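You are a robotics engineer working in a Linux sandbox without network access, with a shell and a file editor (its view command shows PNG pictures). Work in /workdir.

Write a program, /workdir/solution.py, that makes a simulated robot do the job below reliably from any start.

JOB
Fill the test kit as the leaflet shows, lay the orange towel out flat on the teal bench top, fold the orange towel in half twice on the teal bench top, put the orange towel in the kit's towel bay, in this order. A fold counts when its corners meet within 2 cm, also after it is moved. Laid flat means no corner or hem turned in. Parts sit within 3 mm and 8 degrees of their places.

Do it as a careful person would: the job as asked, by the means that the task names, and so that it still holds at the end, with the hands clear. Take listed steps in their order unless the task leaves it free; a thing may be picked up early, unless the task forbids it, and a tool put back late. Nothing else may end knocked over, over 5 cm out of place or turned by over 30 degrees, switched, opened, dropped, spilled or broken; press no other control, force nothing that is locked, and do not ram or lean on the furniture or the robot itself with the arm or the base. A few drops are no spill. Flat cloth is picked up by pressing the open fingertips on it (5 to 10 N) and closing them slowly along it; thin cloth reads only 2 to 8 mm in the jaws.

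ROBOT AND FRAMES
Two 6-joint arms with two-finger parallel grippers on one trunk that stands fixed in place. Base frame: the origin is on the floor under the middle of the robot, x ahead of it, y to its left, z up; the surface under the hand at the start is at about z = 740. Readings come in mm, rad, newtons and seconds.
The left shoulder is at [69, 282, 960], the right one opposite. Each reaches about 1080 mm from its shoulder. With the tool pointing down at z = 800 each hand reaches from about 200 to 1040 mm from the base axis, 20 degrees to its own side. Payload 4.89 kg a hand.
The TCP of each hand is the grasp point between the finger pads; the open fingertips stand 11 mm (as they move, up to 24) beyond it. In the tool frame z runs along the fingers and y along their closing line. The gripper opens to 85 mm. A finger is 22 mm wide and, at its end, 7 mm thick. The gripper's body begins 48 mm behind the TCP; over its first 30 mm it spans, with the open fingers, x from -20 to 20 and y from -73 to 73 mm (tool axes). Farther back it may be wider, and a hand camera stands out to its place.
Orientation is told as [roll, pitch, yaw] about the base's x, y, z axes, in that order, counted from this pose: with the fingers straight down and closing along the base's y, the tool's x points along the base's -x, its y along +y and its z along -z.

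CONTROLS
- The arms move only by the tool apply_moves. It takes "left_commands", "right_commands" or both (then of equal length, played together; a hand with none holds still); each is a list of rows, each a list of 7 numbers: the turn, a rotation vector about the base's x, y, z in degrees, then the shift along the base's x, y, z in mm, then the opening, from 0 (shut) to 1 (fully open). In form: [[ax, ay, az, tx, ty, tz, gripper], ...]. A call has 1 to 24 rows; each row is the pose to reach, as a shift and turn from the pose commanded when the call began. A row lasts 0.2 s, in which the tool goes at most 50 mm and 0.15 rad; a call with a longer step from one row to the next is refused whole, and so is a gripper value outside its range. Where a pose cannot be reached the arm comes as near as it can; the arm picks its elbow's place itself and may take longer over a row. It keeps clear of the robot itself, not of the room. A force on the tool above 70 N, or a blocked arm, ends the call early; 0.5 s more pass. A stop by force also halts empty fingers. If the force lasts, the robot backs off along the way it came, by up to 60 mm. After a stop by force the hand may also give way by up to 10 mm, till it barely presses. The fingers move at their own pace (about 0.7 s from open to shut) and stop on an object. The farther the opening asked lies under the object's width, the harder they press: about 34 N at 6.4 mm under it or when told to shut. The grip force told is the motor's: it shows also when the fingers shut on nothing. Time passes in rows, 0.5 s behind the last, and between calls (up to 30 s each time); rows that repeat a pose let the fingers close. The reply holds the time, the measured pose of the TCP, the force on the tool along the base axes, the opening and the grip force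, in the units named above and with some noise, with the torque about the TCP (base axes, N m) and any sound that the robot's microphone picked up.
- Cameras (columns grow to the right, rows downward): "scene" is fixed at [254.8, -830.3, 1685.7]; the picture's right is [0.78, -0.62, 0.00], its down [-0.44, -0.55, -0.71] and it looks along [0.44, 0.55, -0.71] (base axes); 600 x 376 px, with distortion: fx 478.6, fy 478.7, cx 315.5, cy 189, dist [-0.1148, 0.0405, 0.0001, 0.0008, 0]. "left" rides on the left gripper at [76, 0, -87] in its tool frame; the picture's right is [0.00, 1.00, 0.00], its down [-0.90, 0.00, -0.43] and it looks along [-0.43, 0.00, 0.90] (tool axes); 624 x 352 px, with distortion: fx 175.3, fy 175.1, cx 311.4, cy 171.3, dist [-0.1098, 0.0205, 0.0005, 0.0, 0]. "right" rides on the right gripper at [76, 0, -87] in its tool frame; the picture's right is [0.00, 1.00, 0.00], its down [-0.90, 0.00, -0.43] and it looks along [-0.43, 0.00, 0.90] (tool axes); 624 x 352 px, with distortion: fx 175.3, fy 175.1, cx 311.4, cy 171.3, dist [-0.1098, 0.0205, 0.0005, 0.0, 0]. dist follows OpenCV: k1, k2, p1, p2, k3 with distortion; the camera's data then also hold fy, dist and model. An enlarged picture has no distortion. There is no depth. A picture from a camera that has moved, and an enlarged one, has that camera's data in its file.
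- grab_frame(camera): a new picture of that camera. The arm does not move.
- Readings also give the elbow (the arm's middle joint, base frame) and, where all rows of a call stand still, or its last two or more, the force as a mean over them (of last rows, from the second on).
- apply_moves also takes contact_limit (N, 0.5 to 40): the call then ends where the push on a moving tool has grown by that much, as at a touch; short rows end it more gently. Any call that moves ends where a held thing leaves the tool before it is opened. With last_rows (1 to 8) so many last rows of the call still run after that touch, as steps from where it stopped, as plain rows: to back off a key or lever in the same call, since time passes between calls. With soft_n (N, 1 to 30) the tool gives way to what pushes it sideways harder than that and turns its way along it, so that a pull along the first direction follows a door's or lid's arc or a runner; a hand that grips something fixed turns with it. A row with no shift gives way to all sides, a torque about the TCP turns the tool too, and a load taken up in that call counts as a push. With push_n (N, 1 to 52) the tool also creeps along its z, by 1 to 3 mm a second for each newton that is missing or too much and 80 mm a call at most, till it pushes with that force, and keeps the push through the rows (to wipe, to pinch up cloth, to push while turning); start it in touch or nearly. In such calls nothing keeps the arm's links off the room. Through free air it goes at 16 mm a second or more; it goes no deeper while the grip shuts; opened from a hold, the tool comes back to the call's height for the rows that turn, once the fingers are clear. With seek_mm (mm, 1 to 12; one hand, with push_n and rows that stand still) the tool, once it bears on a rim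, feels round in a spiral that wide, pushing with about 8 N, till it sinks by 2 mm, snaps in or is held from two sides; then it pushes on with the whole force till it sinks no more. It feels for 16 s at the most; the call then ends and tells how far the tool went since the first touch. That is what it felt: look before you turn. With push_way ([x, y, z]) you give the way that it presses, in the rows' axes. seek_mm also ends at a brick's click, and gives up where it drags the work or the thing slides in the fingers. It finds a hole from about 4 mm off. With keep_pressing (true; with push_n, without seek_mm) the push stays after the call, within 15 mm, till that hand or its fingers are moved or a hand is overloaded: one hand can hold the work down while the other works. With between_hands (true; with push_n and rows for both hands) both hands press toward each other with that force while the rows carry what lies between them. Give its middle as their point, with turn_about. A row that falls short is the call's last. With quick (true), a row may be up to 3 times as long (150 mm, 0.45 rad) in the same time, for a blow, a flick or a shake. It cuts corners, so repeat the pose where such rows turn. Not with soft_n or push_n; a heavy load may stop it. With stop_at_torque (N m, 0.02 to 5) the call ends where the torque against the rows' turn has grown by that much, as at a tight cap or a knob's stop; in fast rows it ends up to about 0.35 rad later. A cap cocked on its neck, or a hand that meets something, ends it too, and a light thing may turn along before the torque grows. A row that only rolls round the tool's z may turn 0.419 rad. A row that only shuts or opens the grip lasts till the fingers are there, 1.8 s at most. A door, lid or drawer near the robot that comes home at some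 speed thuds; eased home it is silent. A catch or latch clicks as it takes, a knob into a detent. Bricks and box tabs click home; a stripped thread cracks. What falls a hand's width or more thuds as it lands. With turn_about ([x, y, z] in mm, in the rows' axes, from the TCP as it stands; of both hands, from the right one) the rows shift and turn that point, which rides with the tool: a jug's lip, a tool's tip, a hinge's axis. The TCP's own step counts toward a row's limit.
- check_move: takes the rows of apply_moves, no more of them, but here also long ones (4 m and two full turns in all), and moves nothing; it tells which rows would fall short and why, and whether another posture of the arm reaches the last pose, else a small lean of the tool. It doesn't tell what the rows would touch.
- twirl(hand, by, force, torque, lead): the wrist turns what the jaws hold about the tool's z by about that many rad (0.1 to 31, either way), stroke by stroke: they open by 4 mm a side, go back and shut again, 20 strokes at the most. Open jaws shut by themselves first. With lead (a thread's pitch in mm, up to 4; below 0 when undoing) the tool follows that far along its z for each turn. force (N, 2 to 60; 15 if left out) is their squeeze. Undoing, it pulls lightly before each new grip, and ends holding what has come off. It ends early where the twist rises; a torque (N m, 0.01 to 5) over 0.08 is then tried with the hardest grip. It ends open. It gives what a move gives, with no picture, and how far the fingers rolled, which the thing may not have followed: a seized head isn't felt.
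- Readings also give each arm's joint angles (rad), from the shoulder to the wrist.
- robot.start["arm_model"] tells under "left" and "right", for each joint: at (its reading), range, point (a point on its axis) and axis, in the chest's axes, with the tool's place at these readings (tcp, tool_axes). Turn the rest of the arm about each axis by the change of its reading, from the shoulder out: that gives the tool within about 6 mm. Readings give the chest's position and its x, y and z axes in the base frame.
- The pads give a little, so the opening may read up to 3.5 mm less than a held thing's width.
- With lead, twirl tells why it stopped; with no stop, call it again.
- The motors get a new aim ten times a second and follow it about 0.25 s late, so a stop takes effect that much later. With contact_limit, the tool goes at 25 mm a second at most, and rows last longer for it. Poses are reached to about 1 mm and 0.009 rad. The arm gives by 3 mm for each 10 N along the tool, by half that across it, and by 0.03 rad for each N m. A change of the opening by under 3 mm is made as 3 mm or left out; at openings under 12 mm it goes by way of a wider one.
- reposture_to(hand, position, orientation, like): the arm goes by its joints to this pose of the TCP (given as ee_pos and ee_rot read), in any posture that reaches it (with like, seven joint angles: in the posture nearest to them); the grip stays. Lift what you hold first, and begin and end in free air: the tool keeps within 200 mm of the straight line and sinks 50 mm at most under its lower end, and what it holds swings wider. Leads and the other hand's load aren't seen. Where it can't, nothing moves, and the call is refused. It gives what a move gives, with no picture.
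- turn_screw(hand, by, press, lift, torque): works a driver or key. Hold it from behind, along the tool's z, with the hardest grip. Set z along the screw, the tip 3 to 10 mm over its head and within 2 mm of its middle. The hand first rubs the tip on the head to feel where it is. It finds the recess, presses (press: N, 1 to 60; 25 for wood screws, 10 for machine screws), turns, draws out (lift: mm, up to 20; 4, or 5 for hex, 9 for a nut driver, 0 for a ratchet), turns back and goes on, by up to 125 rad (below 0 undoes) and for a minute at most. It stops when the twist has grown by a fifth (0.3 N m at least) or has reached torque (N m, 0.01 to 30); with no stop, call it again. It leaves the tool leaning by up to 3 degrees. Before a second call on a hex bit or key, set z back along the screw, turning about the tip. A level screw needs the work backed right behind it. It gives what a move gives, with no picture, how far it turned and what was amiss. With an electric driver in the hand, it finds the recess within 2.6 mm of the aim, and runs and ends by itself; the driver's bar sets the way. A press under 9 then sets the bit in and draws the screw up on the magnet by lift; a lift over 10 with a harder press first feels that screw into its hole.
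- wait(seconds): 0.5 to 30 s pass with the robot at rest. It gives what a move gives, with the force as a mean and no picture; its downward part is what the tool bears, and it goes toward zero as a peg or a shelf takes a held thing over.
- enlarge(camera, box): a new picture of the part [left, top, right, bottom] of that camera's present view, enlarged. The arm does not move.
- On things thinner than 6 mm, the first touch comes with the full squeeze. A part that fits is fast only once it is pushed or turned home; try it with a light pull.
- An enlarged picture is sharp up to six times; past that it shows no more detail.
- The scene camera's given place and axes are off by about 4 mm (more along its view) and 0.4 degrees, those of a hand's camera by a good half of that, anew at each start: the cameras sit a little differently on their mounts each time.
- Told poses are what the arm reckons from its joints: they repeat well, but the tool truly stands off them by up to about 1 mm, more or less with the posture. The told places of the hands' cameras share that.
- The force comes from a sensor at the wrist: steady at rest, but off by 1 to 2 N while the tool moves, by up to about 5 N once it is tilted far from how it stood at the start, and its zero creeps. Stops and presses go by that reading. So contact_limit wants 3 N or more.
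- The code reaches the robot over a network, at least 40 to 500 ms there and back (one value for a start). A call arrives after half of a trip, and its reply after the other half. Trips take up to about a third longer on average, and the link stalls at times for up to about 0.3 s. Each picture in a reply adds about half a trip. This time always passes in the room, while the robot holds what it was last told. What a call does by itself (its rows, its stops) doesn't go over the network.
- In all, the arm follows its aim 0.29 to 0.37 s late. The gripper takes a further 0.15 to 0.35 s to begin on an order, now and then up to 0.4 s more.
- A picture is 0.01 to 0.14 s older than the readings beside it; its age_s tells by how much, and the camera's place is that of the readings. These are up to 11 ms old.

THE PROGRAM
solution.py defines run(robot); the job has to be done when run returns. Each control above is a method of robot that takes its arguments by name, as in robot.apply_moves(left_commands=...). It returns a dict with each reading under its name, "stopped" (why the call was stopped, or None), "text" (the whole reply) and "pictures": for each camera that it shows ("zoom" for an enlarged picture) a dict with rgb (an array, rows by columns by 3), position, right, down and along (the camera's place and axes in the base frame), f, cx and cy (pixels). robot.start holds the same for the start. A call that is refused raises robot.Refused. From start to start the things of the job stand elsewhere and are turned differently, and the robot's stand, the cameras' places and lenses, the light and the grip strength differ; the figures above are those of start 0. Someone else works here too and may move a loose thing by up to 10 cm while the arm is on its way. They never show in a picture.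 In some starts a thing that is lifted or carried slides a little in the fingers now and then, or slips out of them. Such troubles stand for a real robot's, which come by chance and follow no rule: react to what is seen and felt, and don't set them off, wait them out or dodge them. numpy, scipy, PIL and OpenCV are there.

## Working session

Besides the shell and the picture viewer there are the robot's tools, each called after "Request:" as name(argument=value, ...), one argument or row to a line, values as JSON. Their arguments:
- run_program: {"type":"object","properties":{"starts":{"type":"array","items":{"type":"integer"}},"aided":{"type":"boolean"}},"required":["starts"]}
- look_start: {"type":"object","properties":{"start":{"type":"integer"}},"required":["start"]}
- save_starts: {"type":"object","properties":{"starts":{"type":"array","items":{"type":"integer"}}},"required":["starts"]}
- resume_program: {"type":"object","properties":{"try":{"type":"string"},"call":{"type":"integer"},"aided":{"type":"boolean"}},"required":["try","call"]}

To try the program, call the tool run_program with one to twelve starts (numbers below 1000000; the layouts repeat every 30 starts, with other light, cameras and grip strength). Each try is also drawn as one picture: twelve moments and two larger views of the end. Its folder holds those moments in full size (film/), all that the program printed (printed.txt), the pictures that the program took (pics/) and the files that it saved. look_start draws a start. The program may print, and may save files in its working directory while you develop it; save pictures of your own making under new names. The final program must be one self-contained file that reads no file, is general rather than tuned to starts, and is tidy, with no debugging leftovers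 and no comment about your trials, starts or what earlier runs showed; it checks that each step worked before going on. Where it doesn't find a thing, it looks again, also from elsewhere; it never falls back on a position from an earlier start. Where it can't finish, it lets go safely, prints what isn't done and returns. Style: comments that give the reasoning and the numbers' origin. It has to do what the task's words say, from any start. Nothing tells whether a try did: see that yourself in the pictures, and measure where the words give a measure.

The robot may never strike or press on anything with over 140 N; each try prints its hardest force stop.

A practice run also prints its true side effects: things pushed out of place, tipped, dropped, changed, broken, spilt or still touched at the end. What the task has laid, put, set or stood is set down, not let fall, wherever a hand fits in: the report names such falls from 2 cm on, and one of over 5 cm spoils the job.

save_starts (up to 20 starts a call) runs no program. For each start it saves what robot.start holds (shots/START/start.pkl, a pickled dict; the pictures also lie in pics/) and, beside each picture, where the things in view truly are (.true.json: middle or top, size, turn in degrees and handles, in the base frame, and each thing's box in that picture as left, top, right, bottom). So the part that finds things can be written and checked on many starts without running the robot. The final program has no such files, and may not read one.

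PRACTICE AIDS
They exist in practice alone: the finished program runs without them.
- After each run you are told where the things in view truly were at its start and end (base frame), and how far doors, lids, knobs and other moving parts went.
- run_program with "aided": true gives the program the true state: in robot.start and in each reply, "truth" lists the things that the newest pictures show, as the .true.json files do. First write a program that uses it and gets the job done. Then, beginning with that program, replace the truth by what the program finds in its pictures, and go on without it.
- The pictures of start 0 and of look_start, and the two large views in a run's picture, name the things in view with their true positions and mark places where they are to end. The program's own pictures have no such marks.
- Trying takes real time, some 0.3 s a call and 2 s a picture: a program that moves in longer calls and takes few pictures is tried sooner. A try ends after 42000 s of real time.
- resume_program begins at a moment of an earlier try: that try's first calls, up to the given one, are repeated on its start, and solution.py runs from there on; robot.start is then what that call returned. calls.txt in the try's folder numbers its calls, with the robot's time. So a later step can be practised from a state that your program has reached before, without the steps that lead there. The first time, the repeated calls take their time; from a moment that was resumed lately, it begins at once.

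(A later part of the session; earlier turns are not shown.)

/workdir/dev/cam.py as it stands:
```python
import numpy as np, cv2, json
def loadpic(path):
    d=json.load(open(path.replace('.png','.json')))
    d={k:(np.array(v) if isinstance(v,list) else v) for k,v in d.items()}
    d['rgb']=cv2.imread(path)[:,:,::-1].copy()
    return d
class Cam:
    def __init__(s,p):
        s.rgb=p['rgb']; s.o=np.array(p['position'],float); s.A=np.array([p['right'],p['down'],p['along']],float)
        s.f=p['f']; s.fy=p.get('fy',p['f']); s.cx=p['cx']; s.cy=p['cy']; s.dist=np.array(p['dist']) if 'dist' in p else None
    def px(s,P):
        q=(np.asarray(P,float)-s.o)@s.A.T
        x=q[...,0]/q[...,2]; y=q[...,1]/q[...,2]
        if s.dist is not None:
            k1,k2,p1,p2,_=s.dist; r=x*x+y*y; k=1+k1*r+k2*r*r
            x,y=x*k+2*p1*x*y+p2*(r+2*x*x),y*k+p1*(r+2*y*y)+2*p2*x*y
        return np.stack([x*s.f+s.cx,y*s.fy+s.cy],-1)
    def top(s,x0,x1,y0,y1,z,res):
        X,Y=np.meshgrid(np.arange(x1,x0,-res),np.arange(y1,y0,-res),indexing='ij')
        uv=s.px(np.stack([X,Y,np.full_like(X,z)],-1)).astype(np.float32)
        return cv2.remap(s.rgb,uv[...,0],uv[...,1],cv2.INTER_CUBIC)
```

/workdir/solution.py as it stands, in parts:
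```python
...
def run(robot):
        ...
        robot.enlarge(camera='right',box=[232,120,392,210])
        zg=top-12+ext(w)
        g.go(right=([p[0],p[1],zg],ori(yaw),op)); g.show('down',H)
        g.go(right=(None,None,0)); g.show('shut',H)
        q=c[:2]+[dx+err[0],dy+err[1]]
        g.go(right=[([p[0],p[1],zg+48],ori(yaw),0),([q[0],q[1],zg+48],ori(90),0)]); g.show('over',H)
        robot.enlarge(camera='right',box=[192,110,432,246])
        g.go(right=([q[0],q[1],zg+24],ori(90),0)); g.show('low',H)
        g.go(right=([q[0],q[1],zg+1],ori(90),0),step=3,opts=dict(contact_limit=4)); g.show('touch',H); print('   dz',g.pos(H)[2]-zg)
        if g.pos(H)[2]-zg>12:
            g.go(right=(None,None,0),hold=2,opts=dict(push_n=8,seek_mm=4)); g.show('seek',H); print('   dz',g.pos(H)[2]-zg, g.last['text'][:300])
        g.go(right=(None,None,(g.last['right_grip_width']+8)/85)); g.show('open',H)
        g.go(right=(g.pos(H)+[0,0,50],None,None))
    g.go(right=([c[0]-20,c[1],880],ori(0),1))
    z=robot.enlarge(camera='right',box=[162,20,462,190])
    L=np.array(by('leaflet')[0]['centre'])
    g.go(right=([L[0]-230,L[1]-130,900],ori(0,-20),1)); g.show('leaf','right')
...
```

View /workdir/out/a.png

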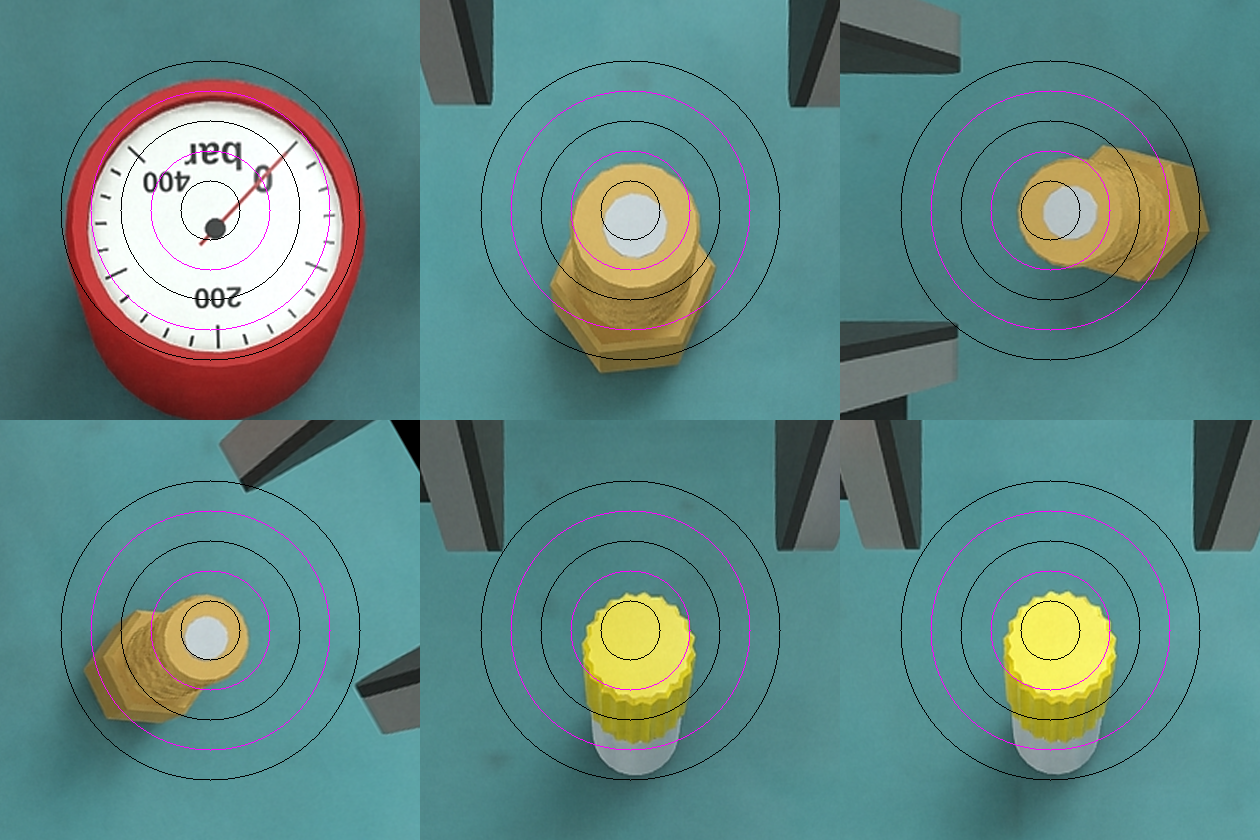

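```bash
cd /workdir; python3 - <<'E'
import cv2, numpy as np, json
fs=['runs/004_start7/pics/000_right.png','runs/005_start7/pics/000_right.png','runs/006_start7/pics/000_right.png','shots/7/pics/000_right.png']
im=[cv2.imread(f).astype(float) for f in fs]
for a in im[1:]: print(np.abs(a-im[0]).mean())
for n in ('002','004','010','123'): print(open(f'runs/006_start7/pics/{n}_zoom.json').read())
print(open('runs/005_start7/pics/012_zoom.json').read()); print(open('runs/005_start7/pics/011_right.json').read())
import sys; sys.path.insert(0,'dev')
from cam import *
a=Cam(loadpic('runs/005_start7/pics/011_right.png')); b=Cam(loadpic('runs/005_start7/pics/012_zoom.png'))
A=a.top(400,520,-400,-190,760.,.25).mean(2); B=b.top(400,520,-400,-190,760.,.25).mean(2)
print(np.array(cv2.phaseCorrelate(cv2.GaussianBlur(A,(0,0),3),cv2.GaussianBlur(B,(0,0),4),cv2.createHanningWindow(A.shape[::-1],cv2.CV_64F))[0])*.25)
E
```

```text
0.0
0.0
0.0
{"position": [483.4, -60.4, 1166.8], "right": [0.0017, 1.0, -0.0011], "down": [0.9029, -0.001, 0.4299], "along": [0.4299, -0.0017, -0.9029], "f": 274.4, "cx": 310.7, "cy": 296.7, "age_s": 0.039}
{"position": [413.0, 104.5, 925.9], "right": [0.0015, 1.0, -0.0014], "down": [0.9027, -0.0007, 0.4304], "along": [0.4304, -0.0018, -0.9027], "f": 660.4, "cx": 309.5, "cy": 200.0, "age_s": 0.043}
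{"position": [486.4, -439.4, 912.7], "right": [-1.0, 0.0001, 0.0079], "down": [0.0035, 0.9032, 0.4293], "along": [-0.007, 0.4293, -0.9031], "f": 419.9, "cx": 310.2, "cy": 157.5, "age_s": 0.043}
{"position": [390.7, -295.5, 967.0], "right": [0.0023, 1.0, -0.0046], "down": [0.9016, -0.0, 0.4325], "along": [0.4325, -0.0051, -0.9016], "f": 312.6, "cx": 310.5, "cy": 314.0, "age_s": 0.035}
{"position": [422.1, -294.9, 916.9], "right": [0.0016, 1.0, -0.0009], "down": [0.9028, -0.0011, 0.4302], "along": [0.4302, -0.0015, -0.9028], "f": 312.6, "cx": 310.5, "cy": 314.0, "age_s": 0.043}
{"position": [422.1, -294.9, 916.8], "right": [0.0015, 1.0, -0.001], "down": [0.9029, -0.001, 0.4299], "along": [0.4299, -0.0015, -0.9029], "f": 175.3, "cx": 311.4, "cy": 171.3, "fy": 175.1, "dist": [-0.1098, 0.0205, 0.0005, 0.0, 0], "model": "radial", "age_s": 0.02}
[-0.21994863 -0.14525122]
```

```bash
cd /workdir; mkdir -p src
cat > src/10_motion.py <<'E'
import cv2
import numpy as np
from scipy import ndimage
from scipy.optimize import least_squares
from scipy.spatial.transform import Rotation

HANDS = ("left", "right")
BENCH = 740.0                          # height of the bench top
FULL_OPENING = 85.0
TOOL_DOWN = np.diag([-1.0, 1.0, -1.0])  # tool axes at roll = pitch = yaw = 0
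UP = np.array([0.0, 0.0, 1.0])


class Unfinished(Exception):
    """A step could not be brought about; the text says which."""


def facing(yaw=0.0, pitch=0.0, roll=0.0):
    """Tool axes for angles in degrees."""
    return Rotation.from_euler("xyz", [roll, pitch, yaw], degrees=True).as_matrix() @ TOOL_DOWN


def heading(angle):
    return np.array([np.cos(np.radians(angle)), np.sin(np.radians(angle))])


def angle_of(vector):
    return float(np.degrees(np.arctan2(vector[1], vector[0])))


def wrapped(angle, period=360.0):
    return (angle + period / 2) % period - period / 2


def turned(points, angle):
    c, s = heading(angle)
    return np.asarray(points, float) @ np.array([[c, s], [-s, c]])


def unit(vector):
    return vector / max(np.linalg.norm(vector), 1e-9)


def at(xy, z):
    """Ground-plan points lifted to a height."""
    xy = np.asarray(xy, float)[..., :2]
    return np.concatenate([xy, np.broadcast_to(z, xy.shape[:-1])[..., None]], -1)


def tip_length(opening):
    """How far the fingertips stand beyond the TCP: they swing on 57 mm links, 24 mm out when shut."""
    return np.sqrt(57.15 ** 2 - (opening / 2 - 5) ** 2) - 32.9


class Arms:
    """Moves in absolute poses. A goal is (position, axes, opening in mm); None keeps a value."""

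    def __init__(self, robot):
        self.robot = robot
        self.reply = robot.start
        self.aim = {h: (self.position(h), self.axes(h)) for h in HANDS}
        self.opening = {h: 0.0 if self.reply[h + "_grip_force"] > 5 else min(self.width(h), FULL_OPENING)
                        for h in HANDS}

    def position(self, hand):
        return np.array(self.reply[hand + "_ee_pos"], float)

    def axes(self, hand):
        return Rotation.from_euler("xyz", self.reply[hand + "_ee_rot"]).as_matrix() @ TOOL_DOWN

    def yaw(self, hand):
        return angle_of(self.aim[hand][1][:, 1]) - 90.0

    def width(self, hand):
        return self.reply[hand + "_grip_width"]

    def force(self, hand):
        return np.array(self.reply.get(hand + "_mean force", self.reply[hand + "_force"]), float)

    def move(self, step=48.0, options=None, **goals):
        """Goes through the goals in straight lines, the hands in step. Returns why it stopped, or None."""
        goals = {h: g if isinstance(g, list) else [g] for h, g in goals.items()}
        now = {h: (*self.aim[h], self.opening[h]) for h in goals}
        paths = {h: [] for h in goals}
        for leg in zip(*goals.values()):
            ends = {h: tuple(old if new is None else new for old, new in zip(now[h], goal))
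                    for h, goal in zip(goals, leg)}
            shifts = {h: np.asarray(ends[h][0], float) - now[h][0] for h in goals}
            turns = {h: Rotation.from_matrix(ends[h][1] @ now[h][1].T).as_rotvec() for h in goals}
            count = 1
            for h in goals:
                if min(abs(now[h][1][2, 2]), abs(ends[h][1][2, 2])) > 0.7:
                    # The wrist cannot pass through a half turn, so it must turn by way of yaw 0.
                    a, b = (wrapped(angle_of(pose[1][:, 1]) - 90.0) for pose in (now[h], ends[h]))
                    if abs(b - a) > 175 and turns[h][2] * (b - a) < 0:
                        turns[h] -= 2 * np.pi * unit(turns[h])
                # A row may turn 0.15 rad, or 0.419 rad when it does nothing but roll.
                rolls = not shifts[h].any() and np.linalg.norm(np.cross(turns[h], now[h][1][:, 2])) < 1e-4
                count = max(count, int(np.ceil(np.linalg.norm(shifts[h]) / step)),
                            int(np.ceil(np.linalg.norm(turns[h]) / (0.36 if rolls else 0.145))))
            for h in goals:
                paths[h] += [(now[h][0] + shifts[h] * part,
                              Rotation.from_rotvec(turns[h] * part).as_matrix() @ now[h][1], ends[h][2])
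                             for part in np.arange(1, count + 1) / count]
                now[h] = paths[h][-1]
        return self.play(paths, options or {})

    def play(self, paths, options):
        length = len(next(iter(paths.values())))
        for first in range(0, length, 24):
            commands = {}
            for h, path in paths.items():
                position, axes = self.aim[h]
                commands[h + "_commands"] = [
                    [*Rotation.from_matrix(a @ axes.T).as_rotvec(degrees=True).tolist(), *(p - position).tolist(),
                     float(np.clip(opening / FULL_OPENING, 0, 1))] for p, a, opening in path[first:first + 24]]
            self.reply = self.robot.apply_moves(**commands, **options)
            for h, path in paths.items():
                position, axes, self.opening[h] = path[first:first + 24][-1]
                # Stops, presses and rows that fall short leave the aim where the tool is.
                if self.reply["stopped"] or "push_n" in options or np.linalg.norm(self.position(h) - position) > 3:
                    position, axes = self.position(h), self.axes(h)
                self.aim[h] = (position, axes)
            if self.reply["stopped"]:
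                return self.reply["stopped"]
        return None

    def grip(self, **openings):
        return self.move(**{h: (None, None, opening) for h, opening in openings.items()})

    def above(self, hand, height):
        """The point at that height straight over the hand, or its own place if that is higher."""
        position = self.aim[hand][0]
        return at(position, max(height, position[2]))
E
cat > src/20_vision.py <<'E'


# ---------------------------------------------------------------- cameras

TEAL = np.array([78.0, 130.0, 128.0])   # the bench colour that every picture is balanced to
WIDE = [112, 0, 512, 226]               # boxes to enlarge: all of the view above the fingers,
MIDDLE = [162, 20, 462, 190]            # the stretch straight under the camera,
CLOSE = [207, 100, 417, 218]            # and the stretch under the fingers


class View:
    """One picture with its geometry. mount is the camera's error: shift (mm) and turn (rad) in its own axes."""

    def __init__(self, picture, mount, gain=1.0):
        self.rgb = np.clip(picture["rgb"] * gain, 0, 255).astype(np.uint8)
        self.told_place = np.array(picture["position"], float)
        self.told_axes = np.array([picture["right"], picture["down"], picture["along"]], float)
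        self.focal = picture["f"]
        self.centre = np.array([picture["cx"], picture["cy"]], float)
        self.remount(mount)

    def remount(self, mount):
        self.place = self.told_place + mount[:3] @ self.told_axes
        self.axes = Rotation.from_rotvec(mount[3:]).as_matrix() @ self.told_axes

    def pixels(self, points):
        local = (np.asarray(points, float) - self.place) @ self.axes.T
        return local[..., :2] / np.maximum(local[..., 2:], 1e-3) * self.focal + self.centre

    def rays(self, pixels):
        return at((np.asarray(pixels, float) - self.centre) / self.focal, 1.0) @ self.axes

    def on_plane(self, pixels, z):
        rays = self.rays(pixels)
        return (self.place + rays * ((z - self.place[2]) / rays[..., 2])[..., None])[..., :2]

    def shows(self, points, margin=2):
        pixels = self.pixels(points)
        return ((pixels > margin) & (pixels < np.array(self.rgb.shape[1::-1]) - 1 - margin)).all(-1)

    def sample(self, field, points):
        pixels = self.pixels(points)
        return ndimage.map_coordinates(field, [pixels[..., 1], pixels[..., 0]], order=1, mode="nearest")


class Plan:
    """A view redrawn to scale on a level plane: columns run along x, rows along y."""

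    def __init__(self, view, low, high, z, grain):
        self.low, self.grain, self.z = np.asarray(low, float), grain, z
        grid = at(np.stack(np.meshgrid(np.arange(low[0], high[0], grain), np.arange(low[1], high[1], grain)), -1), z)
        pixels = view.pixels(grid).astype(np.float32)
        self.seen = view.shows(grid, 0)
        self.rgb = cv2.remap(view.rgb, pixels[..., 0], pixels[..., 1], cv2.INTER_LINEAR)

    def point(self, cell):
        return self.low + np.asarray(cell, float) * self.grain

    def cell(self, point):
        return (np.asarray(point, float)[..., :2] - self.low) / self.grain

    def disc(self, diameter):
        size = int(diameter / self.grain) | 1
        return cv2.getStructuringElement(cv2.MORPH_ELLIPSE, (size, size))

    def sample(self, field, points):
        cells = self.cell(points)
        return ndimage.map_coordinates(field, [cells[..., 1], cells[..., 0]], order=1, mode="nearest")


# Hue (OpenCV's 0..180), least saturation and least brightness. Measured hues: orange 11, brass 21,
# yellow 28, teal 90; the limits lie half way between neighbours.
COLOURS = {"teal": (76, 104, 58, 25), "orange": (3, 16, 95, 35), "brass": (17, 24, 75, 60),
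           "yellow": (25, 37, 100, 100)}


def coloured(rgb, name):
    low, high, saturation, brightness = COLOURS[name]
    return cv2.inRange(cv2.cvtColor(rgb, cv2.COLOR_RGB2HSV), (low, saturation, brightness), (high, 255, 255)) // 255


def warmth(rgb):
    """Red minus blue: high on brass, yellow and orange, about zero on grey, negative on the bench."""
    return rgb[..., 0].astype(np.float32) - rgb[..., 2]


def whiteness(rgb):
    return rgb.min(-1).astype(np.float32)


def circle(radius, count=48):
    return radius * heading(np.arange(count) * 360.0 / count).T


def rim_pixels(view, field, centre, radius, z, span):
    """Where the field rises most steeply, going outward across an expected circle."""
    radii = radius + np.linspace(-span, span, 41)
    points = at(centre + circle(1.0)[:, None] * radii[:, None], z)
    points = points[view.shows(points).all(1)]
    slope = ndimage.gaussian_filter1d(view.sample(field, points), max(1.0, 8.0 / span), axis=1, order=1)
    return view.pixels(points[np.arange(len(points)), slope.argmax(1)])


def fit_circle(view, field, centre, radius, z, spans, keep=None):
    """Centre of a level circle of known size, and the share of its rim that agrees."""
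    share = 0.0
    for span in spans:
        points = view.on_plane(rim_pixels(view, field, centre, radius, z, span), z)
        if keep is not None:
            points = points[keep(points - centre)]
        if len(points) < 12:
            return centre, 0.0
        fit = least_squares(lambda c: np.linalg.norm(points - c, axis=1) - radius, centre, loss="cauchy", f_scale=0.4)
        centre, share = fit.x, float(np.mean(np.abs(fit.fun) < 0.8))
    return centre, share


class Eyes:
    """The hand cameras, each with its own colour balance and mount error."""

    def __init__(self, robot):
        self.robot = robot
        self.mount = {h: np.zeros(6) for h in HANDS}
        self.gain = {h: np.ones(3) for h in HANDS}

    def look(self, hand, box):
        picture = self.robot.enlarge(camera=hand, box=box)["pictures"]["zoom"]
        bench = picture["rgb"][coloured(picture["rgb"], "teal") > 0]
        if len(bench) > 0.25 * picture["rgb"][..., 0].size:
            self.gain[hand] = TEAL / np.median(bench[::7], axis=0)
        return View(picture, self.mount[hand], self.gain[hand])
E
cat > src/30_kit_vision.py <<'E'


# ---------------------------------------------------------------- the kit and its parts

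# Heights were felt with the arm, sizes measured in calibrated pictures. The case's frame has its origin in
# the green pocket, with x toward the towel bay.
FOAM = BENCH + 24
POCKET_FLOOR = BENCH + 12
CASE_OUTLINE = ((-93, -108), (235, 108))
FOAM_OUTLINE = ((-88, -103), (39, 103))
BAY_MIDDLE = np.array([135.0, 0.0])

# kind: height, outer radius, width where it is gripped
PARTS = {"red": (30, 26, 52), "green": (30, 26, 52), "blue": (30, 26, 52),
         "large": (32, 16, 22.5), "medium": (32, 13.5, 18.9), "small": (32, 11, 15.1),
         "coupling": (36, 10, 19.5)}
GAUGES = ("red", "green", "blue")
ADAPTERS = ("large", "medium", "small")

# In the leaflet's order: kind, place in the case, radius of the pocket.
POCKETS = [("red", (0, -68), 26.6), ("green", (0, 0), 26.6), ("blue", (0, 68), 26.6),
           ("large", (-65, -82), 16.7), ("medium", (-65, -15), 14.2), ("small", (-65, 52), 11.75),
           ("coupling", (-65, -48), 9.75), ("coupling", (-65, 18), 9.75), ("coupling", (-65, 84), 9.75)]

DIAL_RADIUS, DIAL_HEIGHT = 21.7, 29.0
NEEDLE_ANGLE = 135.0     # of the resting needle when the dial reads upright from the front of the case
HEXAGON_ANGLE = 90.0     # the leaflet shows the adapters' corners pointing along the row


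class Case:
    def __init__(self, origin, yaw):
        self.origin, self.yaw = np.asarray(origin, float), float(yaw)

    def point(self, local):
        return self.origin + turned(local, self.yaw)

    def covers(self, point, margin=0.0):
        local = turned(point - self.origin, -self.yaw)
        return bool((local > np.array(CASE_OUTLINE[0]) - margin).all()
                    and (local < np.array(CASE_OUTLINE[1]) + margin).all())


def find_case(view):
    """Matches the case's drawing (pale foam with dark pockets, bench all round it) to a view from high up."""
    plan = Plan(view, view.place[:2] - (380, 620), view.place[:2] + (480, 620), FOAM, 3.0)
    hsv = cv2.cvtColor(plan.rgb, cv2.COLOR_RGB2HSV)
    foam = ((hsv[..., 1] < 45) & (hsv[..., 2] > 105) & (hsv[..., 2] < 200)).astype(np.float32)
    teal = np.where(plan.seen, coloured(plan.rgb, "teal"), 0.5).astype(np.float32)
    offsets = np.stack(np.meshgrid(np.arange(-60, 100), np.arange(-80, 80)), -1) * plan.grain

    def within(local, outline, margin=0):
        return ((local > np.array(outline[0]) - margin) & (local < np.array(outline[1]) + margin)).all(-1)

    def contrast(field, plus, minus):
        kernel = (plus / plus.sum() - minus / minus.sum()).astype(np.float32)
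        return cv2.filter2D(field, -1, kernel, anchor=(60, 80), borderType=cv2.BORDER_REPLICATE)

    def match(yaw):
        local = turned(offsets, -yaw)
        holes = np.any([np.linalg.norm(local - place, axis=-1) < radius for _, place, radius in POCKETS], axis=0)
        block = within(local, FOAM_OUTLINE)
        walls = within(local, FOAM_OUTLINE, 7) & ~block
        box = within(local, CASE_OUTLINE)
        score = (contrast(foam, block & ~holes, holes | walls)
                 + contrast(teal, within(local, CASE_OUTLINE, 24) & ~box, box))
        _, best, _, cell = cv2.minMaxLoc(score)
        return best, yaw, cell

    rough = max(match(yaw) for yaw in range(-28, 29, 7))[1]
    score, yaw, cell = max(match(rough + change) for change in (-3, -1.5, 0, 1.5, 3))
    return Case(plan.point(cell), yaw) if score > 0.9 else None


def pocket_rims(view, case, numbers, span):
    field = whiteness(view.rgb)
    return [(n, rim_pixels(view, field, case.point(POCKETS[n][1]), POCKETS[n][2], FOAM, span)) for n in numbers]


def rim_errors(view, case, rims):
    return [np.linalg.norm(view.on_plane(pixels, FOAM) - case.point(POCKETS[n][1]), axis=1) - POCKETS[n][2]
            for n, pixels in rims]


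def refine_case(view, case, empty, spans=(6, 2.5)):
    """Fits the case to the rims of its empty pockets; also gives the share of each rim that agrees."""
    for span in spans:
        rims = pocket_rims(view, case, empty, span)
        before = case.yaw

        def errors(q):
            # With one pocket left the yaw is not observable, so it is held lightly where it was.
            return np.concatenate(rim_errors(view, Case(q[:2], q[2]), rims) + [[0.3 * (q[2] - before)]])

        q = np.array([*case.origin, case.yaw])
        for scale in (span / 3, 0.4):
            q = least_squares(errors, q, loss="cauchy", f_scale=scale).x
        case = Case(q[:2], q[2])
    return case, {n: np.sum(np.abs(e) < 0.8) / 48 for n, e in zip(empty, rim_errors(view, case, rims))}


def fit_mount(views, case):
    """The camera's mount error that makes all views of the empty pockets agree, and the case's place.

    The pockets leave only 0.75 mm a side while the mount is off by several mm. Views from opposite wrist
    angles separate the mount's shift from the case's place, and the pockets' spacing fixes the height.
    """
    everything = range(len(POCKETS))
    rims = [pocket_rims(view, refine_case(view, case, everything, (7, 3))[0], everything, 2.0) for view in views]
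    spread = np.array([3, 3, 3, 0.005, 0.005, 0.005])

    def errors(q):
        found = [0.3 * q[:6]]
        for view, seen in zip(views, rims):
            view.remount(q[:6] * spread)
            # A far view has coarser pixels and counts for less.
            found += [e * 200 / (view.place[2] - FOAM) for e in rim_errors(view, Case(q[6:8], q[8]), seen)]
        return np.concatenate(found)

    fit = least_squares(errors, [0] * 6 + [*case.origin, case.yaw], loss="soft_l1", f_scale=0.4)
    errors(fit.x)
    return fit.x[:6] * spread, Case(fit.x[6:8], fit.x[8]), float(np.median(np.abs(fit.fun)))


class Part:
    """A part standing with its foot at the height base; turn is its needle's or hexagon's angle, if known."""

    def __init__(self, kind, place, base=BENCH, turn=None):
        self.kind, self.place, self.base, self.turn = kind, np.asarray(place, float), base, turn
        self.height, self.radius, self.width = PARTS[kind]


def family(kind):
    """Adapters are told apart for sure only from close by."""
    return "adapter" if kind in ADAPTERS else kind


def adapter_outline(view, part, turn, plan):
    """The adapter's silhouette: a hexagon 12 mm high under a slightly tapering stub."""
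    hexagon = part.place + turned(circle(part.radius, 6), turn)
    stub = [at(part.place + circle(part.width / 2 + grow, 20), part.base + z) for grow, z in ((0.3, 12), (-0.5, 32))]
    mask = np.zeros(plan.seen.shape, np.uint8)
    for solid in ([at(hexagon, part.base), at(hexagon, part.base + 12)], stub):
        cells = plan.cell(view.on_plane(view.pixels(np.vstack(solid)), plan.z))
        cv2.fillConvexPoly(mask, cv2.convexHull(np.round(cells * 16).astype(np.int32)), 1, shift=4)
    return mask


def filled(mask):
    return ndimage.binary_fill_holes(mask).astype(np.uint8)


def spot_parts(view, low, high, base=BENCH):
    """The parts in a stretch of the view, each to within a few mm."""
    plan = Plan(view, low, high, base + 30, 1.0)
    parts = []
    white = ((whiteness(plan.rgb) > 165) & plan.seen).astype(np.float32)
    distance = np.linalg.norm(np.mgrid[-27:28, -27:28], axis=0)
    face, ring = distance < 19, (distance > 23) & (distance < 26)
    dial = cv2.filter2D(white, -1, (face / face.sum() - ring / ring.sum()).astype(np.float32))
    for _ in range(6):
        _, score, _, cell = cv2.minMaxLoc(dial)
        if score < 0.45:
            break
        cv2.circle(dial, cell, 40, 0, -1)
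        place = plan.point(cell)
        tint = [np.median(plan.sample(plan.rgb[..., c].astype(float), place + circle(24.5))) for c in range(3)]
        if np.ptp(tint) > 18 and max(tint) - np.median(tint) > 10:
            parts.append(Part(GAUGES[int(np.argmax(tint))], place, base))

    teal = coloured(plan.rgb, "teal")
    for colour, middle in (("yellow", 28), ("brass", 13)):
        mask = filled(cv2.morphologyEx(coloured(plan.rgb, colour), cv2.MORPH_CLOSE, plan.disc(3)))
        count, labels, stats, centres = cv2.connectedComponentsWithStats(
            cv2.morphologyEx(mask, cv2.MORPH_OPEN, plan.disc(9)))
        for n in range(1, count):
            area = stats[n, cv2.CC_STAT_AREA]
            if not 130 < area < 1700:
                continue
            # The leaflet's drawings and the floor's markings have the same colours, but no bench round them.
            if base == BENCH and plan.sample(teal, plan.point(centres[n]) + circle(26)).mean() < 0.25:
                continue
            place = view.on_plane(view.pixels(at(plan.point(centres[n]), plan.z)), base + middle)
            if colour == "yellow":
                parts.append(Part("coupling", place, base))
            else:
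                # Blur thins the mask by about a tenth of its area.
                parts.append(min((Part(kind, place, base) for kind in ADAPTERS),
                                 key=lambda p: abs(0.9 * adapter_outline(view, p, 0, plan).sum() - area)))
    return parts


def needle_angle(view, place, z):
    redness = view.rgb[..., 0] - view.rgb[..., 1:].mean(-1)
    spokes = at(place + circle(1.0, 180)[:, None] * np.arange(4, 15)[:, None], z)
    tint = ndimage.gaussian_filter1d(view.sample(redness, spokes).mean(1), 1.5, mode="wrap")
    return 2.0 * tint.argmax() if tint.max() - np.median(tint) > 5 else None


def measure_part(view, rough):
    """A part's exact place, size and turn from a close view; None unless it stands there upright."""
    top = rough.base + rough.height
    if rough.kind in GAUGES:
        z = rough.base + DIAL_HEIGHT
        place, share = fit_circle(view, -whiteness(view.rgb), rough.place, DIAL_RADIUS, z, (4, 2))
        return Part(rough.kind, place, rough.base, needle_angle(view, place, z)) if share > 0.6 else None
    if rough.kind == "coupling":
        # Only on the side away from the camera does the cap's top edge stand against the background.
        away = unit(rough.place - view.place[:2])
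        place, share = fit_circle(view, -warmth(view.rgb), rough.place, 9.4, top, (6, 2.5),
                                  keep=lambda offsets: offsets @ away > -1)
        return Part("coupling", place, rough.base) if share > 0.6 else None

    plan = Plan(view, rough.place - 40, rough.place + 40, top, 0.4)
    brass = cv2.morphologyEx((warmth(plan.rgb) > 22).astype(np.uint8), cv2.MORPH_OPEN, plan.disc(1.2))
    count, _, stats, centres = cv2.connectedComponentsWithStats(filled(brass) - brass)
    bores = [(plan.point(centres[n]), np.sqrt(stats[n, cv2.CC_STAT_AREA] / np.pi) * plan.grain)
             for n in range(1, count)]
    bores = [(place, radius) for place, radius in bores if 2 < radius < 7 and np.linalg.norm(place - rough.place) < 12]
    if not bores:
        return None
    place = min(bores, key=lambda bore: np.linalg.norm(bore[0] - rough.place))[0]
    # Other warm things beside it would spoil the match, so only the largest outline's surroundings count.
    near = cv2.dilate(adapter_outline(view, Part("large", place, rough.base), 0, plan), plan.disc(7))
    brass = filled(brass) & near & (1 - coloured(plan.rgb, "orange"))

    def overlap(kind, turn):
        outline = adapter_outline(view, Part(kind, place, rough.base), turn, plan)
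        return (outline & brass).sum() / (outline | brass).sum(), kind, turn

    share, kind, turn = max(overlap(kind, turn) for kind in ADAPTERS for turn in range(0, 60, 10))
    share, kind, turn = max(overlap(kind, turn + change) for change in range(-8, 9, 2))
    return Part(kind, place, rough.base, turn) if share > 0.75 else None
E
cat > dev/build.py <<'E'
import glob,sys
src=''.join(open(f).read() for f in sorted(glob.glob('/workdir/src/*.py')))
open('/workdir/dev/lib.py','w').write(src)
for f in sys.argv[1:]: src+='\n\n'+open(f).read()
open('/workdir/solution.py','w').write(src)
compile(src,'solution.py','exec')
E
cat > dev/t1.py <<'E'
import sys,time; sys.path.insert(0,'/workdir/dev')
from cam import loadpic; from lib import *
class Fake:
    def enlarge(s,**k): return {'pictures':{'zoom':loadpic(s.f)}}
F=Fake(); E=Eyes(F)
def V(f,h='right'): F.f=f; return E.look(h,None)
if __name__=='__main__':
    vs=[V(f'/workdir/runs/005_start7/pics/{n}_zoom.png') for n in('003','016','020')]
    t=time.time(); c=find_case(vs[0]); print(c.origin,c.yaw,time.time()-t)
    m,c,r=fit_mount(vs,c); print(m.round(4),c.origin,c.yaw,r,time.time()-t); E.mount['right']=m
    v=V('/workdir/runs/006_start7/pics/002_zoom.png'); t=time.time()
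    ps=spot_parts(v,c.origin+(-130,110),c.origin+(330,560)); print([(p.kind,p.place.round()) for p in ps],time.time()-t)
    for n,tr in {'004':(489,105,92),'019':(728,89,164),'033':(627,0,179),'047':(414,-106,156),'061':(604,115,15),'073':(430,124,85),'086':(722,29,0),'099':(601,68,0),'110':(518,46,0)}.items():
        v=V(f'/workdir/runs/006_start7/pics/{n}_zoom.png'); t=time.time(); p0=np.array(tr[:2],float)
        ps=spot_parts(v,p0-110,p0+110); p=min(ps,key=lambda p:np.linalg.norm(p.place-p0)); q=measure_part(v,p)
        print(n,len(ps),p.kind,(p.place-p0).round(1),q and (q.kind,(q.place-p0).round(1),q.turn,tr[2]),round(time.time()-t,2))
E
python3 dev/build.py; python3 dev/t1.py
```

```text
[ 487.6 -299.3] 0.0 0.23436498641967773
[ 2.2828e+00 -2.0310e+00 -4.2024e+00  5.4000e-03 -4.7000e-03  2.9000e-03] [ 486.50154581 -295.89102034] -0.10558411189370293 0.07763828382640955 0.45920419692993164
[('red', array([489., 103.])), ('blue', array([626.,  -2.])), ('green', array([727.,  87.])), ('coupling', array([722.,  28.])), ('coupling', array([519.,  45.])), ('coupling', array([601.,  67.])), ('large', array([ 414., -106.])), ('medium', array([604., 114.])), ('small', array([430., 123.]))] 0.053313255310058594
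004 2 red [-1. -1.] ('red', array([-0.2, -0.7]), np.float64(316.0), 92) 0.02
019 2 green [-1. -1.] ('green', array([ 0.2, -1.3]), np.float64(30.0), 164) 0.02
033 2 blue [-1. -2.] ('blue', array([ 0.4, -1.5]), np.float64(46.0), 179) 0.02
047 1 large [ 0.7 -0.6] ('large', array([-0.4, -0.7]), 38, 156) 0.02
061 2 medium [-0.6  0.1] ('medium', array([-0.5, -1.2]), 16, 15) 0.02
073 1 small [ 0.5 -2.5] ('small', array([-0.3, -1.1]), 22, 85) 0.02
086 1 coupling [-0.1 -1.5] ('coupling', array([-0.9, -1.4]), None, 0) 0.01
099 1 coupling [ 0.2 -1.5] ('coupling', array([-0.7, -1.6]), None, 0) 0.01
110 1 coupling [ 0.8 -0.8] ('coupling', array([ 0.2, -0.9]), None, 0) 0.01
```

```bash
cd /workdir; cat > src/40_kit.py <<'E'


# ---------------------------------------------------------------- filling the kit

CLEAR = 1050.0     # a TCP this high passes over the leaflet (265 mm tall)
OVERLAP = 13.0     # parts are held by this much of their top, so the fingers stay above the case's rim
CAMERA_ARM = 76.0  # the camera rides this far behind the TCP
# Places to search from. From the first the camera takes in most of what the right hand can reach.
LOOKOUTS = [(540, -250, 1130), (450, -420, 1130), (650, -330, 1180), (540, -50, 1130)]


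def finger_room(place, yaw, opening, obstacles):
    """Least gap between the two fingers (22 mm wide, 7 thick) and the obstacles, given as (place, radius)."""
    room = 99.0
    for centre, radius in obstacles:
        along, across = np.abs(turned(centre - place, -yaw))
        room = min(room, np.hypot(max(along - 11, 0), max(abs(across - opening / 2 - 3.5) - 3.5, 0)) - radius)
    return room


class Kit:
    """The right hand fills the case, pocket by pocket."""

    def __init__(self, arms, eyes):
        self.arms, self.eyes = arms, eyes
        self.case = None
        self.loose = []
        self.empty = list(range(len(POCKETS)))

    def go(self, *goals, **settings):
        return self.arms.move(right=list(goals), **settings)

    def look(self, box):
        return self.eyes.look("right", box)

    def rise_to(self, position, opening=None):
        """Up first where the hand is low, so that it never sweeps over the parts or into the leaflet."""
        self.go((self.arms.above("right", 880), None, None), (np.array(position, float), facing(), opening))

    def locate_case(self, opening=FULL_OPENING):
        for lookout in LOOKOUTS:
            self.rise_to(lookout, opening)
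            view = self.look(WIDE)
            case = find_case(view)
            if case is not None:
                self.case = refine_case(view, case, self.empty)[0] if len(self.empty) > 2 else case
                return view
        raise Unfinished("the kit's case is not to be seen")

    def calibrate(self):
        for _ in range(3):
            views = [self.locate_case()]
            middle = at(self.case.point((-28, 0)), FOAM + 110)
            self.go((middle, facing(-60), None))
            for yaw in (-90, 90):
                self.go((None, facing(yaw), None))
                views.append(self.look([152, 50, 472, 230]))
            mount, case, error = fit_mount(views, self.case)
            # The views disagree when the case was moved between them.
            if error < 0.25 and np.abs(mount[:3]).max() < 9:
                self.eyes.mount["right"], self.case = mount, case
                return
        raise Unfinished("the views of the case do not agree")

    def survey(self, wanted):
        """Lists the loose parts, looking from several places until one of the wanted family shows."""
        for offset in ((150, 290), (230, 180), (120, 460), (150, 0)):
            self.rise_to(at(self.case.origin + offset, 1130), FULL_OPENING)
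            view = self.look([142, 0, 482, 202] if offset == (150, 290) else WIDE)
            self.loose = [p for p in spot_parts(view, view.place[:2] - (220, 480), view.place[:2] + (320, 480))
                          if not self.case.covers(p.place)]
            if any(family(p.kind) == wanted for p in self.loose):
                return
        raise Unfinished(f"no {wanted} part is to be seen on the bench")

    def neighbours(self, part):
        return [(p.place, p.radius) for p in self.loose if np.linalg.norm(p.place - part.place) > 12]

    def choose_yaws(self, part, number):
        """Wrist angles for taking the part and for setting it in, such that it ends turned as the leaflet shows."""
        seated = [(self.case.point(place), PARTS[kind][2] / 2) for n, (kind, place, _) in enumerate(POCKETS)
                  if n not in self.empty]
        pocket = self.case.point(POCKETS[number][1])
        yaws = np.arange(-120, 121, 2.0)
        taking = np.array([min(finger_room(part.place, y, part.width + 12, self.neighbours(part)), 8) for y in yaws])
        setting = np.array([min(finger_room(pocket, y, part.width + 7, seated), 5) for y in yaws])
        # Room for the fingers comes first, then the part's turn, then the least turning of the wrist. Beside
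        # the leaflet, the gripper's wide side and the camera are kept from pointing at it.
        far = part.place[0] - self.case.origin[0] > 220
        cost = (np.abs(yaws - self.arms.yaw("right")) + 2 * far * np.maximum(np.abs(yaws) - 50, 0) - 150 * taking)
        cost = cost[:, None] - 150 * setting + np.abs(yaws - yaws[:, None]) + 0.3 * np.abs(yaws)
        if part.turn is not None:
            goal, period = (NEEDLE_ANGLE, 360) if part.kind in GAUGES else (HEXAGON_ANGLE, 60)
            miss = np.abs(wrapped(part.turn + yaws - yaws[:, None] - goal - self.case.yaw, period))
            cost = cost + np.minimum(100 * np.maximum(miss - 1, 0), 900)
        take, put = np.unravel_index(cost.argmin(), cost.shape)
        return yaws[take], yaws[put]

    def approach(self, kind):
        """Hovers over a loose part of that kind and measures it there, since it may have been moved."""
        for _ in range(6):
            if not any(family(p.kind) == family(kind) for p in self.loose):
                self.survey(family(kind))
            rough = min((p for p in self.loose if family(p.kind) == family(kind)),
                        key=lambda p: (p.kind != kind, np.linalg.norm(p.place - self.case.origin)))
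            self.go((at(rough.place, BENCH + 105), facing(np.clip(self.arms.yaw("right"), -50, 50)), rough.width + 12))
            view = self.look(CLOSE)
            near = [p for p in spot_parts(view, rough.place - 130, rough.place + 130) if not self.case.covers(p.place)]
            self.loose = near + [p for p in self.loose if p is not rough
                                 and all(np.linalg.norm(p.place - q.place) > 15 for q in near)]
            same = [p for p in near if family(p.kind) == family(kind)]
            found = min(same, key=lambda p: np.linalg.norm(p.place - rough.place), default=None)
            if found is None:
                self.loose = []
            elif np.linalg.norm(found.place - rough.place) < 25:
                part = measure_part(view, found)
                if part is not None:
                    self.loose[self.loose.index(found)] = part
                    return part
        raise Unfinished(f"no upright {kind} part could be found")

    def take(self, part, yaw):
        """Grips the part and returns the TCP's height over its foot, or None if it was not gripped."""
        hold = part.height - OVERLAP + tip_length(part.width)
        over = at(part.place, part.base + hold + OVERLAP + 9)
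        legs = [(None, facing(yaw), None)] if abs(yaw - self.arms.yaw("right")) > 20 else []
        self.go(*legs, (over, facing(yaw), part.width + 12))
        blocked = self.go((at(part.place, part.base + hold), None, None), options={"contact_limit": 5})
        if not blocked:
            self.arms.grip(right=0)
            if abs(self.arms.width("right") - part.width) < 2.5:
                return hold
        self.go((None, None, part.width + 14))
        self.go((self.arms.above("right", part.base + 105), None, None))
        return None

    def holding(self, part):
        return self.arms.width("right") > part.width - 4

    def aim_at_pocket(self, part, number, yaw, hold):
        """Carries the part to the case and measures the pocket's place there; False if the part is lost."""
        # The seated parts stand up to 48 mm over the bench.
        height = BENCH + 53 + hold
        for _ in range(3):
            # Stopping short of the pocket keeps the part out of the camera's line to it.
            post = self.case.point(POCKETS[number][1]) + heading(yaw) * (POCKETS[number][2] + part.radius + 12)
            self.go((self.arms.above("right", height), None, None), (at(post, height), facing(yaw), None))
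            if not self.holding(part):
                return False
            view = self.look([187, 50, 437, 236])
            self.trace("held", part, view, hold)
            case, shares = refine_case(view, self.case, self.empty)
            if shares[number] > 0.6:
                self.case = case
                return True
            self.locate_case(opening=None)
        raise Unfinished(f"the pocket for the {part.kind} part is not to be seen")

    def insert(self, part, number, hold):
        """Lowers the held part into its pocket; True if it went down to the pocket's floor."""
        pocket = self.case.point(POCKETS[number][1])
        self.go((at(pocket, self.arms.aim["right"][0][2]), None, None), (at(pocket, FOAM + hold + 7), None, None))
        if not self.holding(part):
            return False
        # The arm stops up to a millimetre off its aim, more than the pocket allows; the way down makes up for it.
        miss = (self.arms.aim["right"][0] - self.arms.position("right"))[:2]
        self.trace("miss", miss)
        self.go((at(pocket, POCKET_FLOOR + hold - 3), None, None), step=4, options={"contact_limit": 4})
        self.trace("down", self.arms.position("right") - at(pocket, POCKET_FLOOR + hold))
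        if self.arms.position("right")[2] - hold > POCKET_FLOOR + 5 and self.holding(part):
            self.go(*[(None, None, None)] * 3, options={"push_n": 6, "seek_mm": 4})
            self.trace("seek", self.arms.position("right") - at(pocket, POCKET_FLOOR + hold), self.arms.reply["stopped"])
        return self.arms.position("right")[2] - hold < POCKET_FLOOR + 5 and self.holding(part)

    def release(self, part, height):
        self.arms.grip(right=part.width + 7)
        self.go((self.arms.above("right", height), None, None))

    def is_seated(self, kind, number):
        """A part left on the foam or on a slant shows its top well off the pocket's middle."""
        view = self.look(CLOSE)
        pocket = self.case.point(POCKETS[number][1])
        part = measure_part(view, Part(kind, pocket, POCKET_FLOOR))
        self.trace("seated", part and (part.kind, (part.place - pocket).round(1), part.turn))
        return part is not None and np.linalg.norm(part.place - pocket) < 3

    def fill(self):
        self.calibrate()
        for _ in range(len(POCKETS) + 10):
            if not self.empty:
                return
            part = self.approach(POCKETS[self.empty[0]][0])
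            number = next((n for n in self.empty if POCKETS[n][0] == part.kind), None)
            if number is None:
                self.loose = []
                continue
            take_yaw, put_yaw = self.choose_yaws(part, number)
            self.trace("part", part.kind, part.place.round(1), part.turn, take_yaw, put_yaw)
            hold = self.take(part, take_yaw)
            if hold is None:
                continue
            self.loose.remove(part)
            if not self.aim_at_pocket(part, number, put_yaw, hold):
                self.trace("LOST", self.arms.reply["stopped"], self.arms.position("right"))
                self.go((self.arms.above("right", 880), None, FULL_OPENING))
                self.look(WIDE)
                self.loose = []
                continue
            self.insert(part, number, hold)
            self.release(part, POCKET_FLOOR + 100)
            self.is_seated(part.kind, number)
            self.empty.remove(number)
        raise Unfinished("the kit is not full")
E
cat > dev/main_kit.py <<'E'
import time
T0=time.time()
def run(robot):
    arms,eyes=Arms(robot),Eyes(robot)
    real=robot.enlarge; last={}
    class R:
        def enlarge(s,**k):
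            r=real(**k); last['truth']=r.get('truth',[]); return r
    eyes.robot=R()
    def trace(self,tag,*a):
        if tag=='held':
            part,view,hold=a; p=arms.position('right'); q=measure_part(view,Part(part.kind,p[:2],p[2]-hold))
            t=[t for t in last['truth'] if 'centre' in t and t['centre'][2]>785 and t['size'][0]<60]
            a=(q and (q.place-p[:2]).round(1),[((np.array(x['centre'])-p+[0,0,hold-part.height/2]).round(1),x['tilt']) for x in t])
        print(tag,*a,'t',arms.reply['t'],round(time.time()-T0),flush=True)
    Kit.trace=trace
    arms.move(left=(np.array([480,470,1080.]),facing(),None))
    k=Kit(arms,eyes)
    try: k.fill()
    except Unfinished as e: print('UNFINISHED',e)
    print('mount',eyes.mount['right'].round(4).tolist(),k.case.origin,k.case.yaw)
    k.rise_to((500,-350,1080),85)
E
python3 dev/build.py dev/main_kit.py
```

```text
(no output)
```

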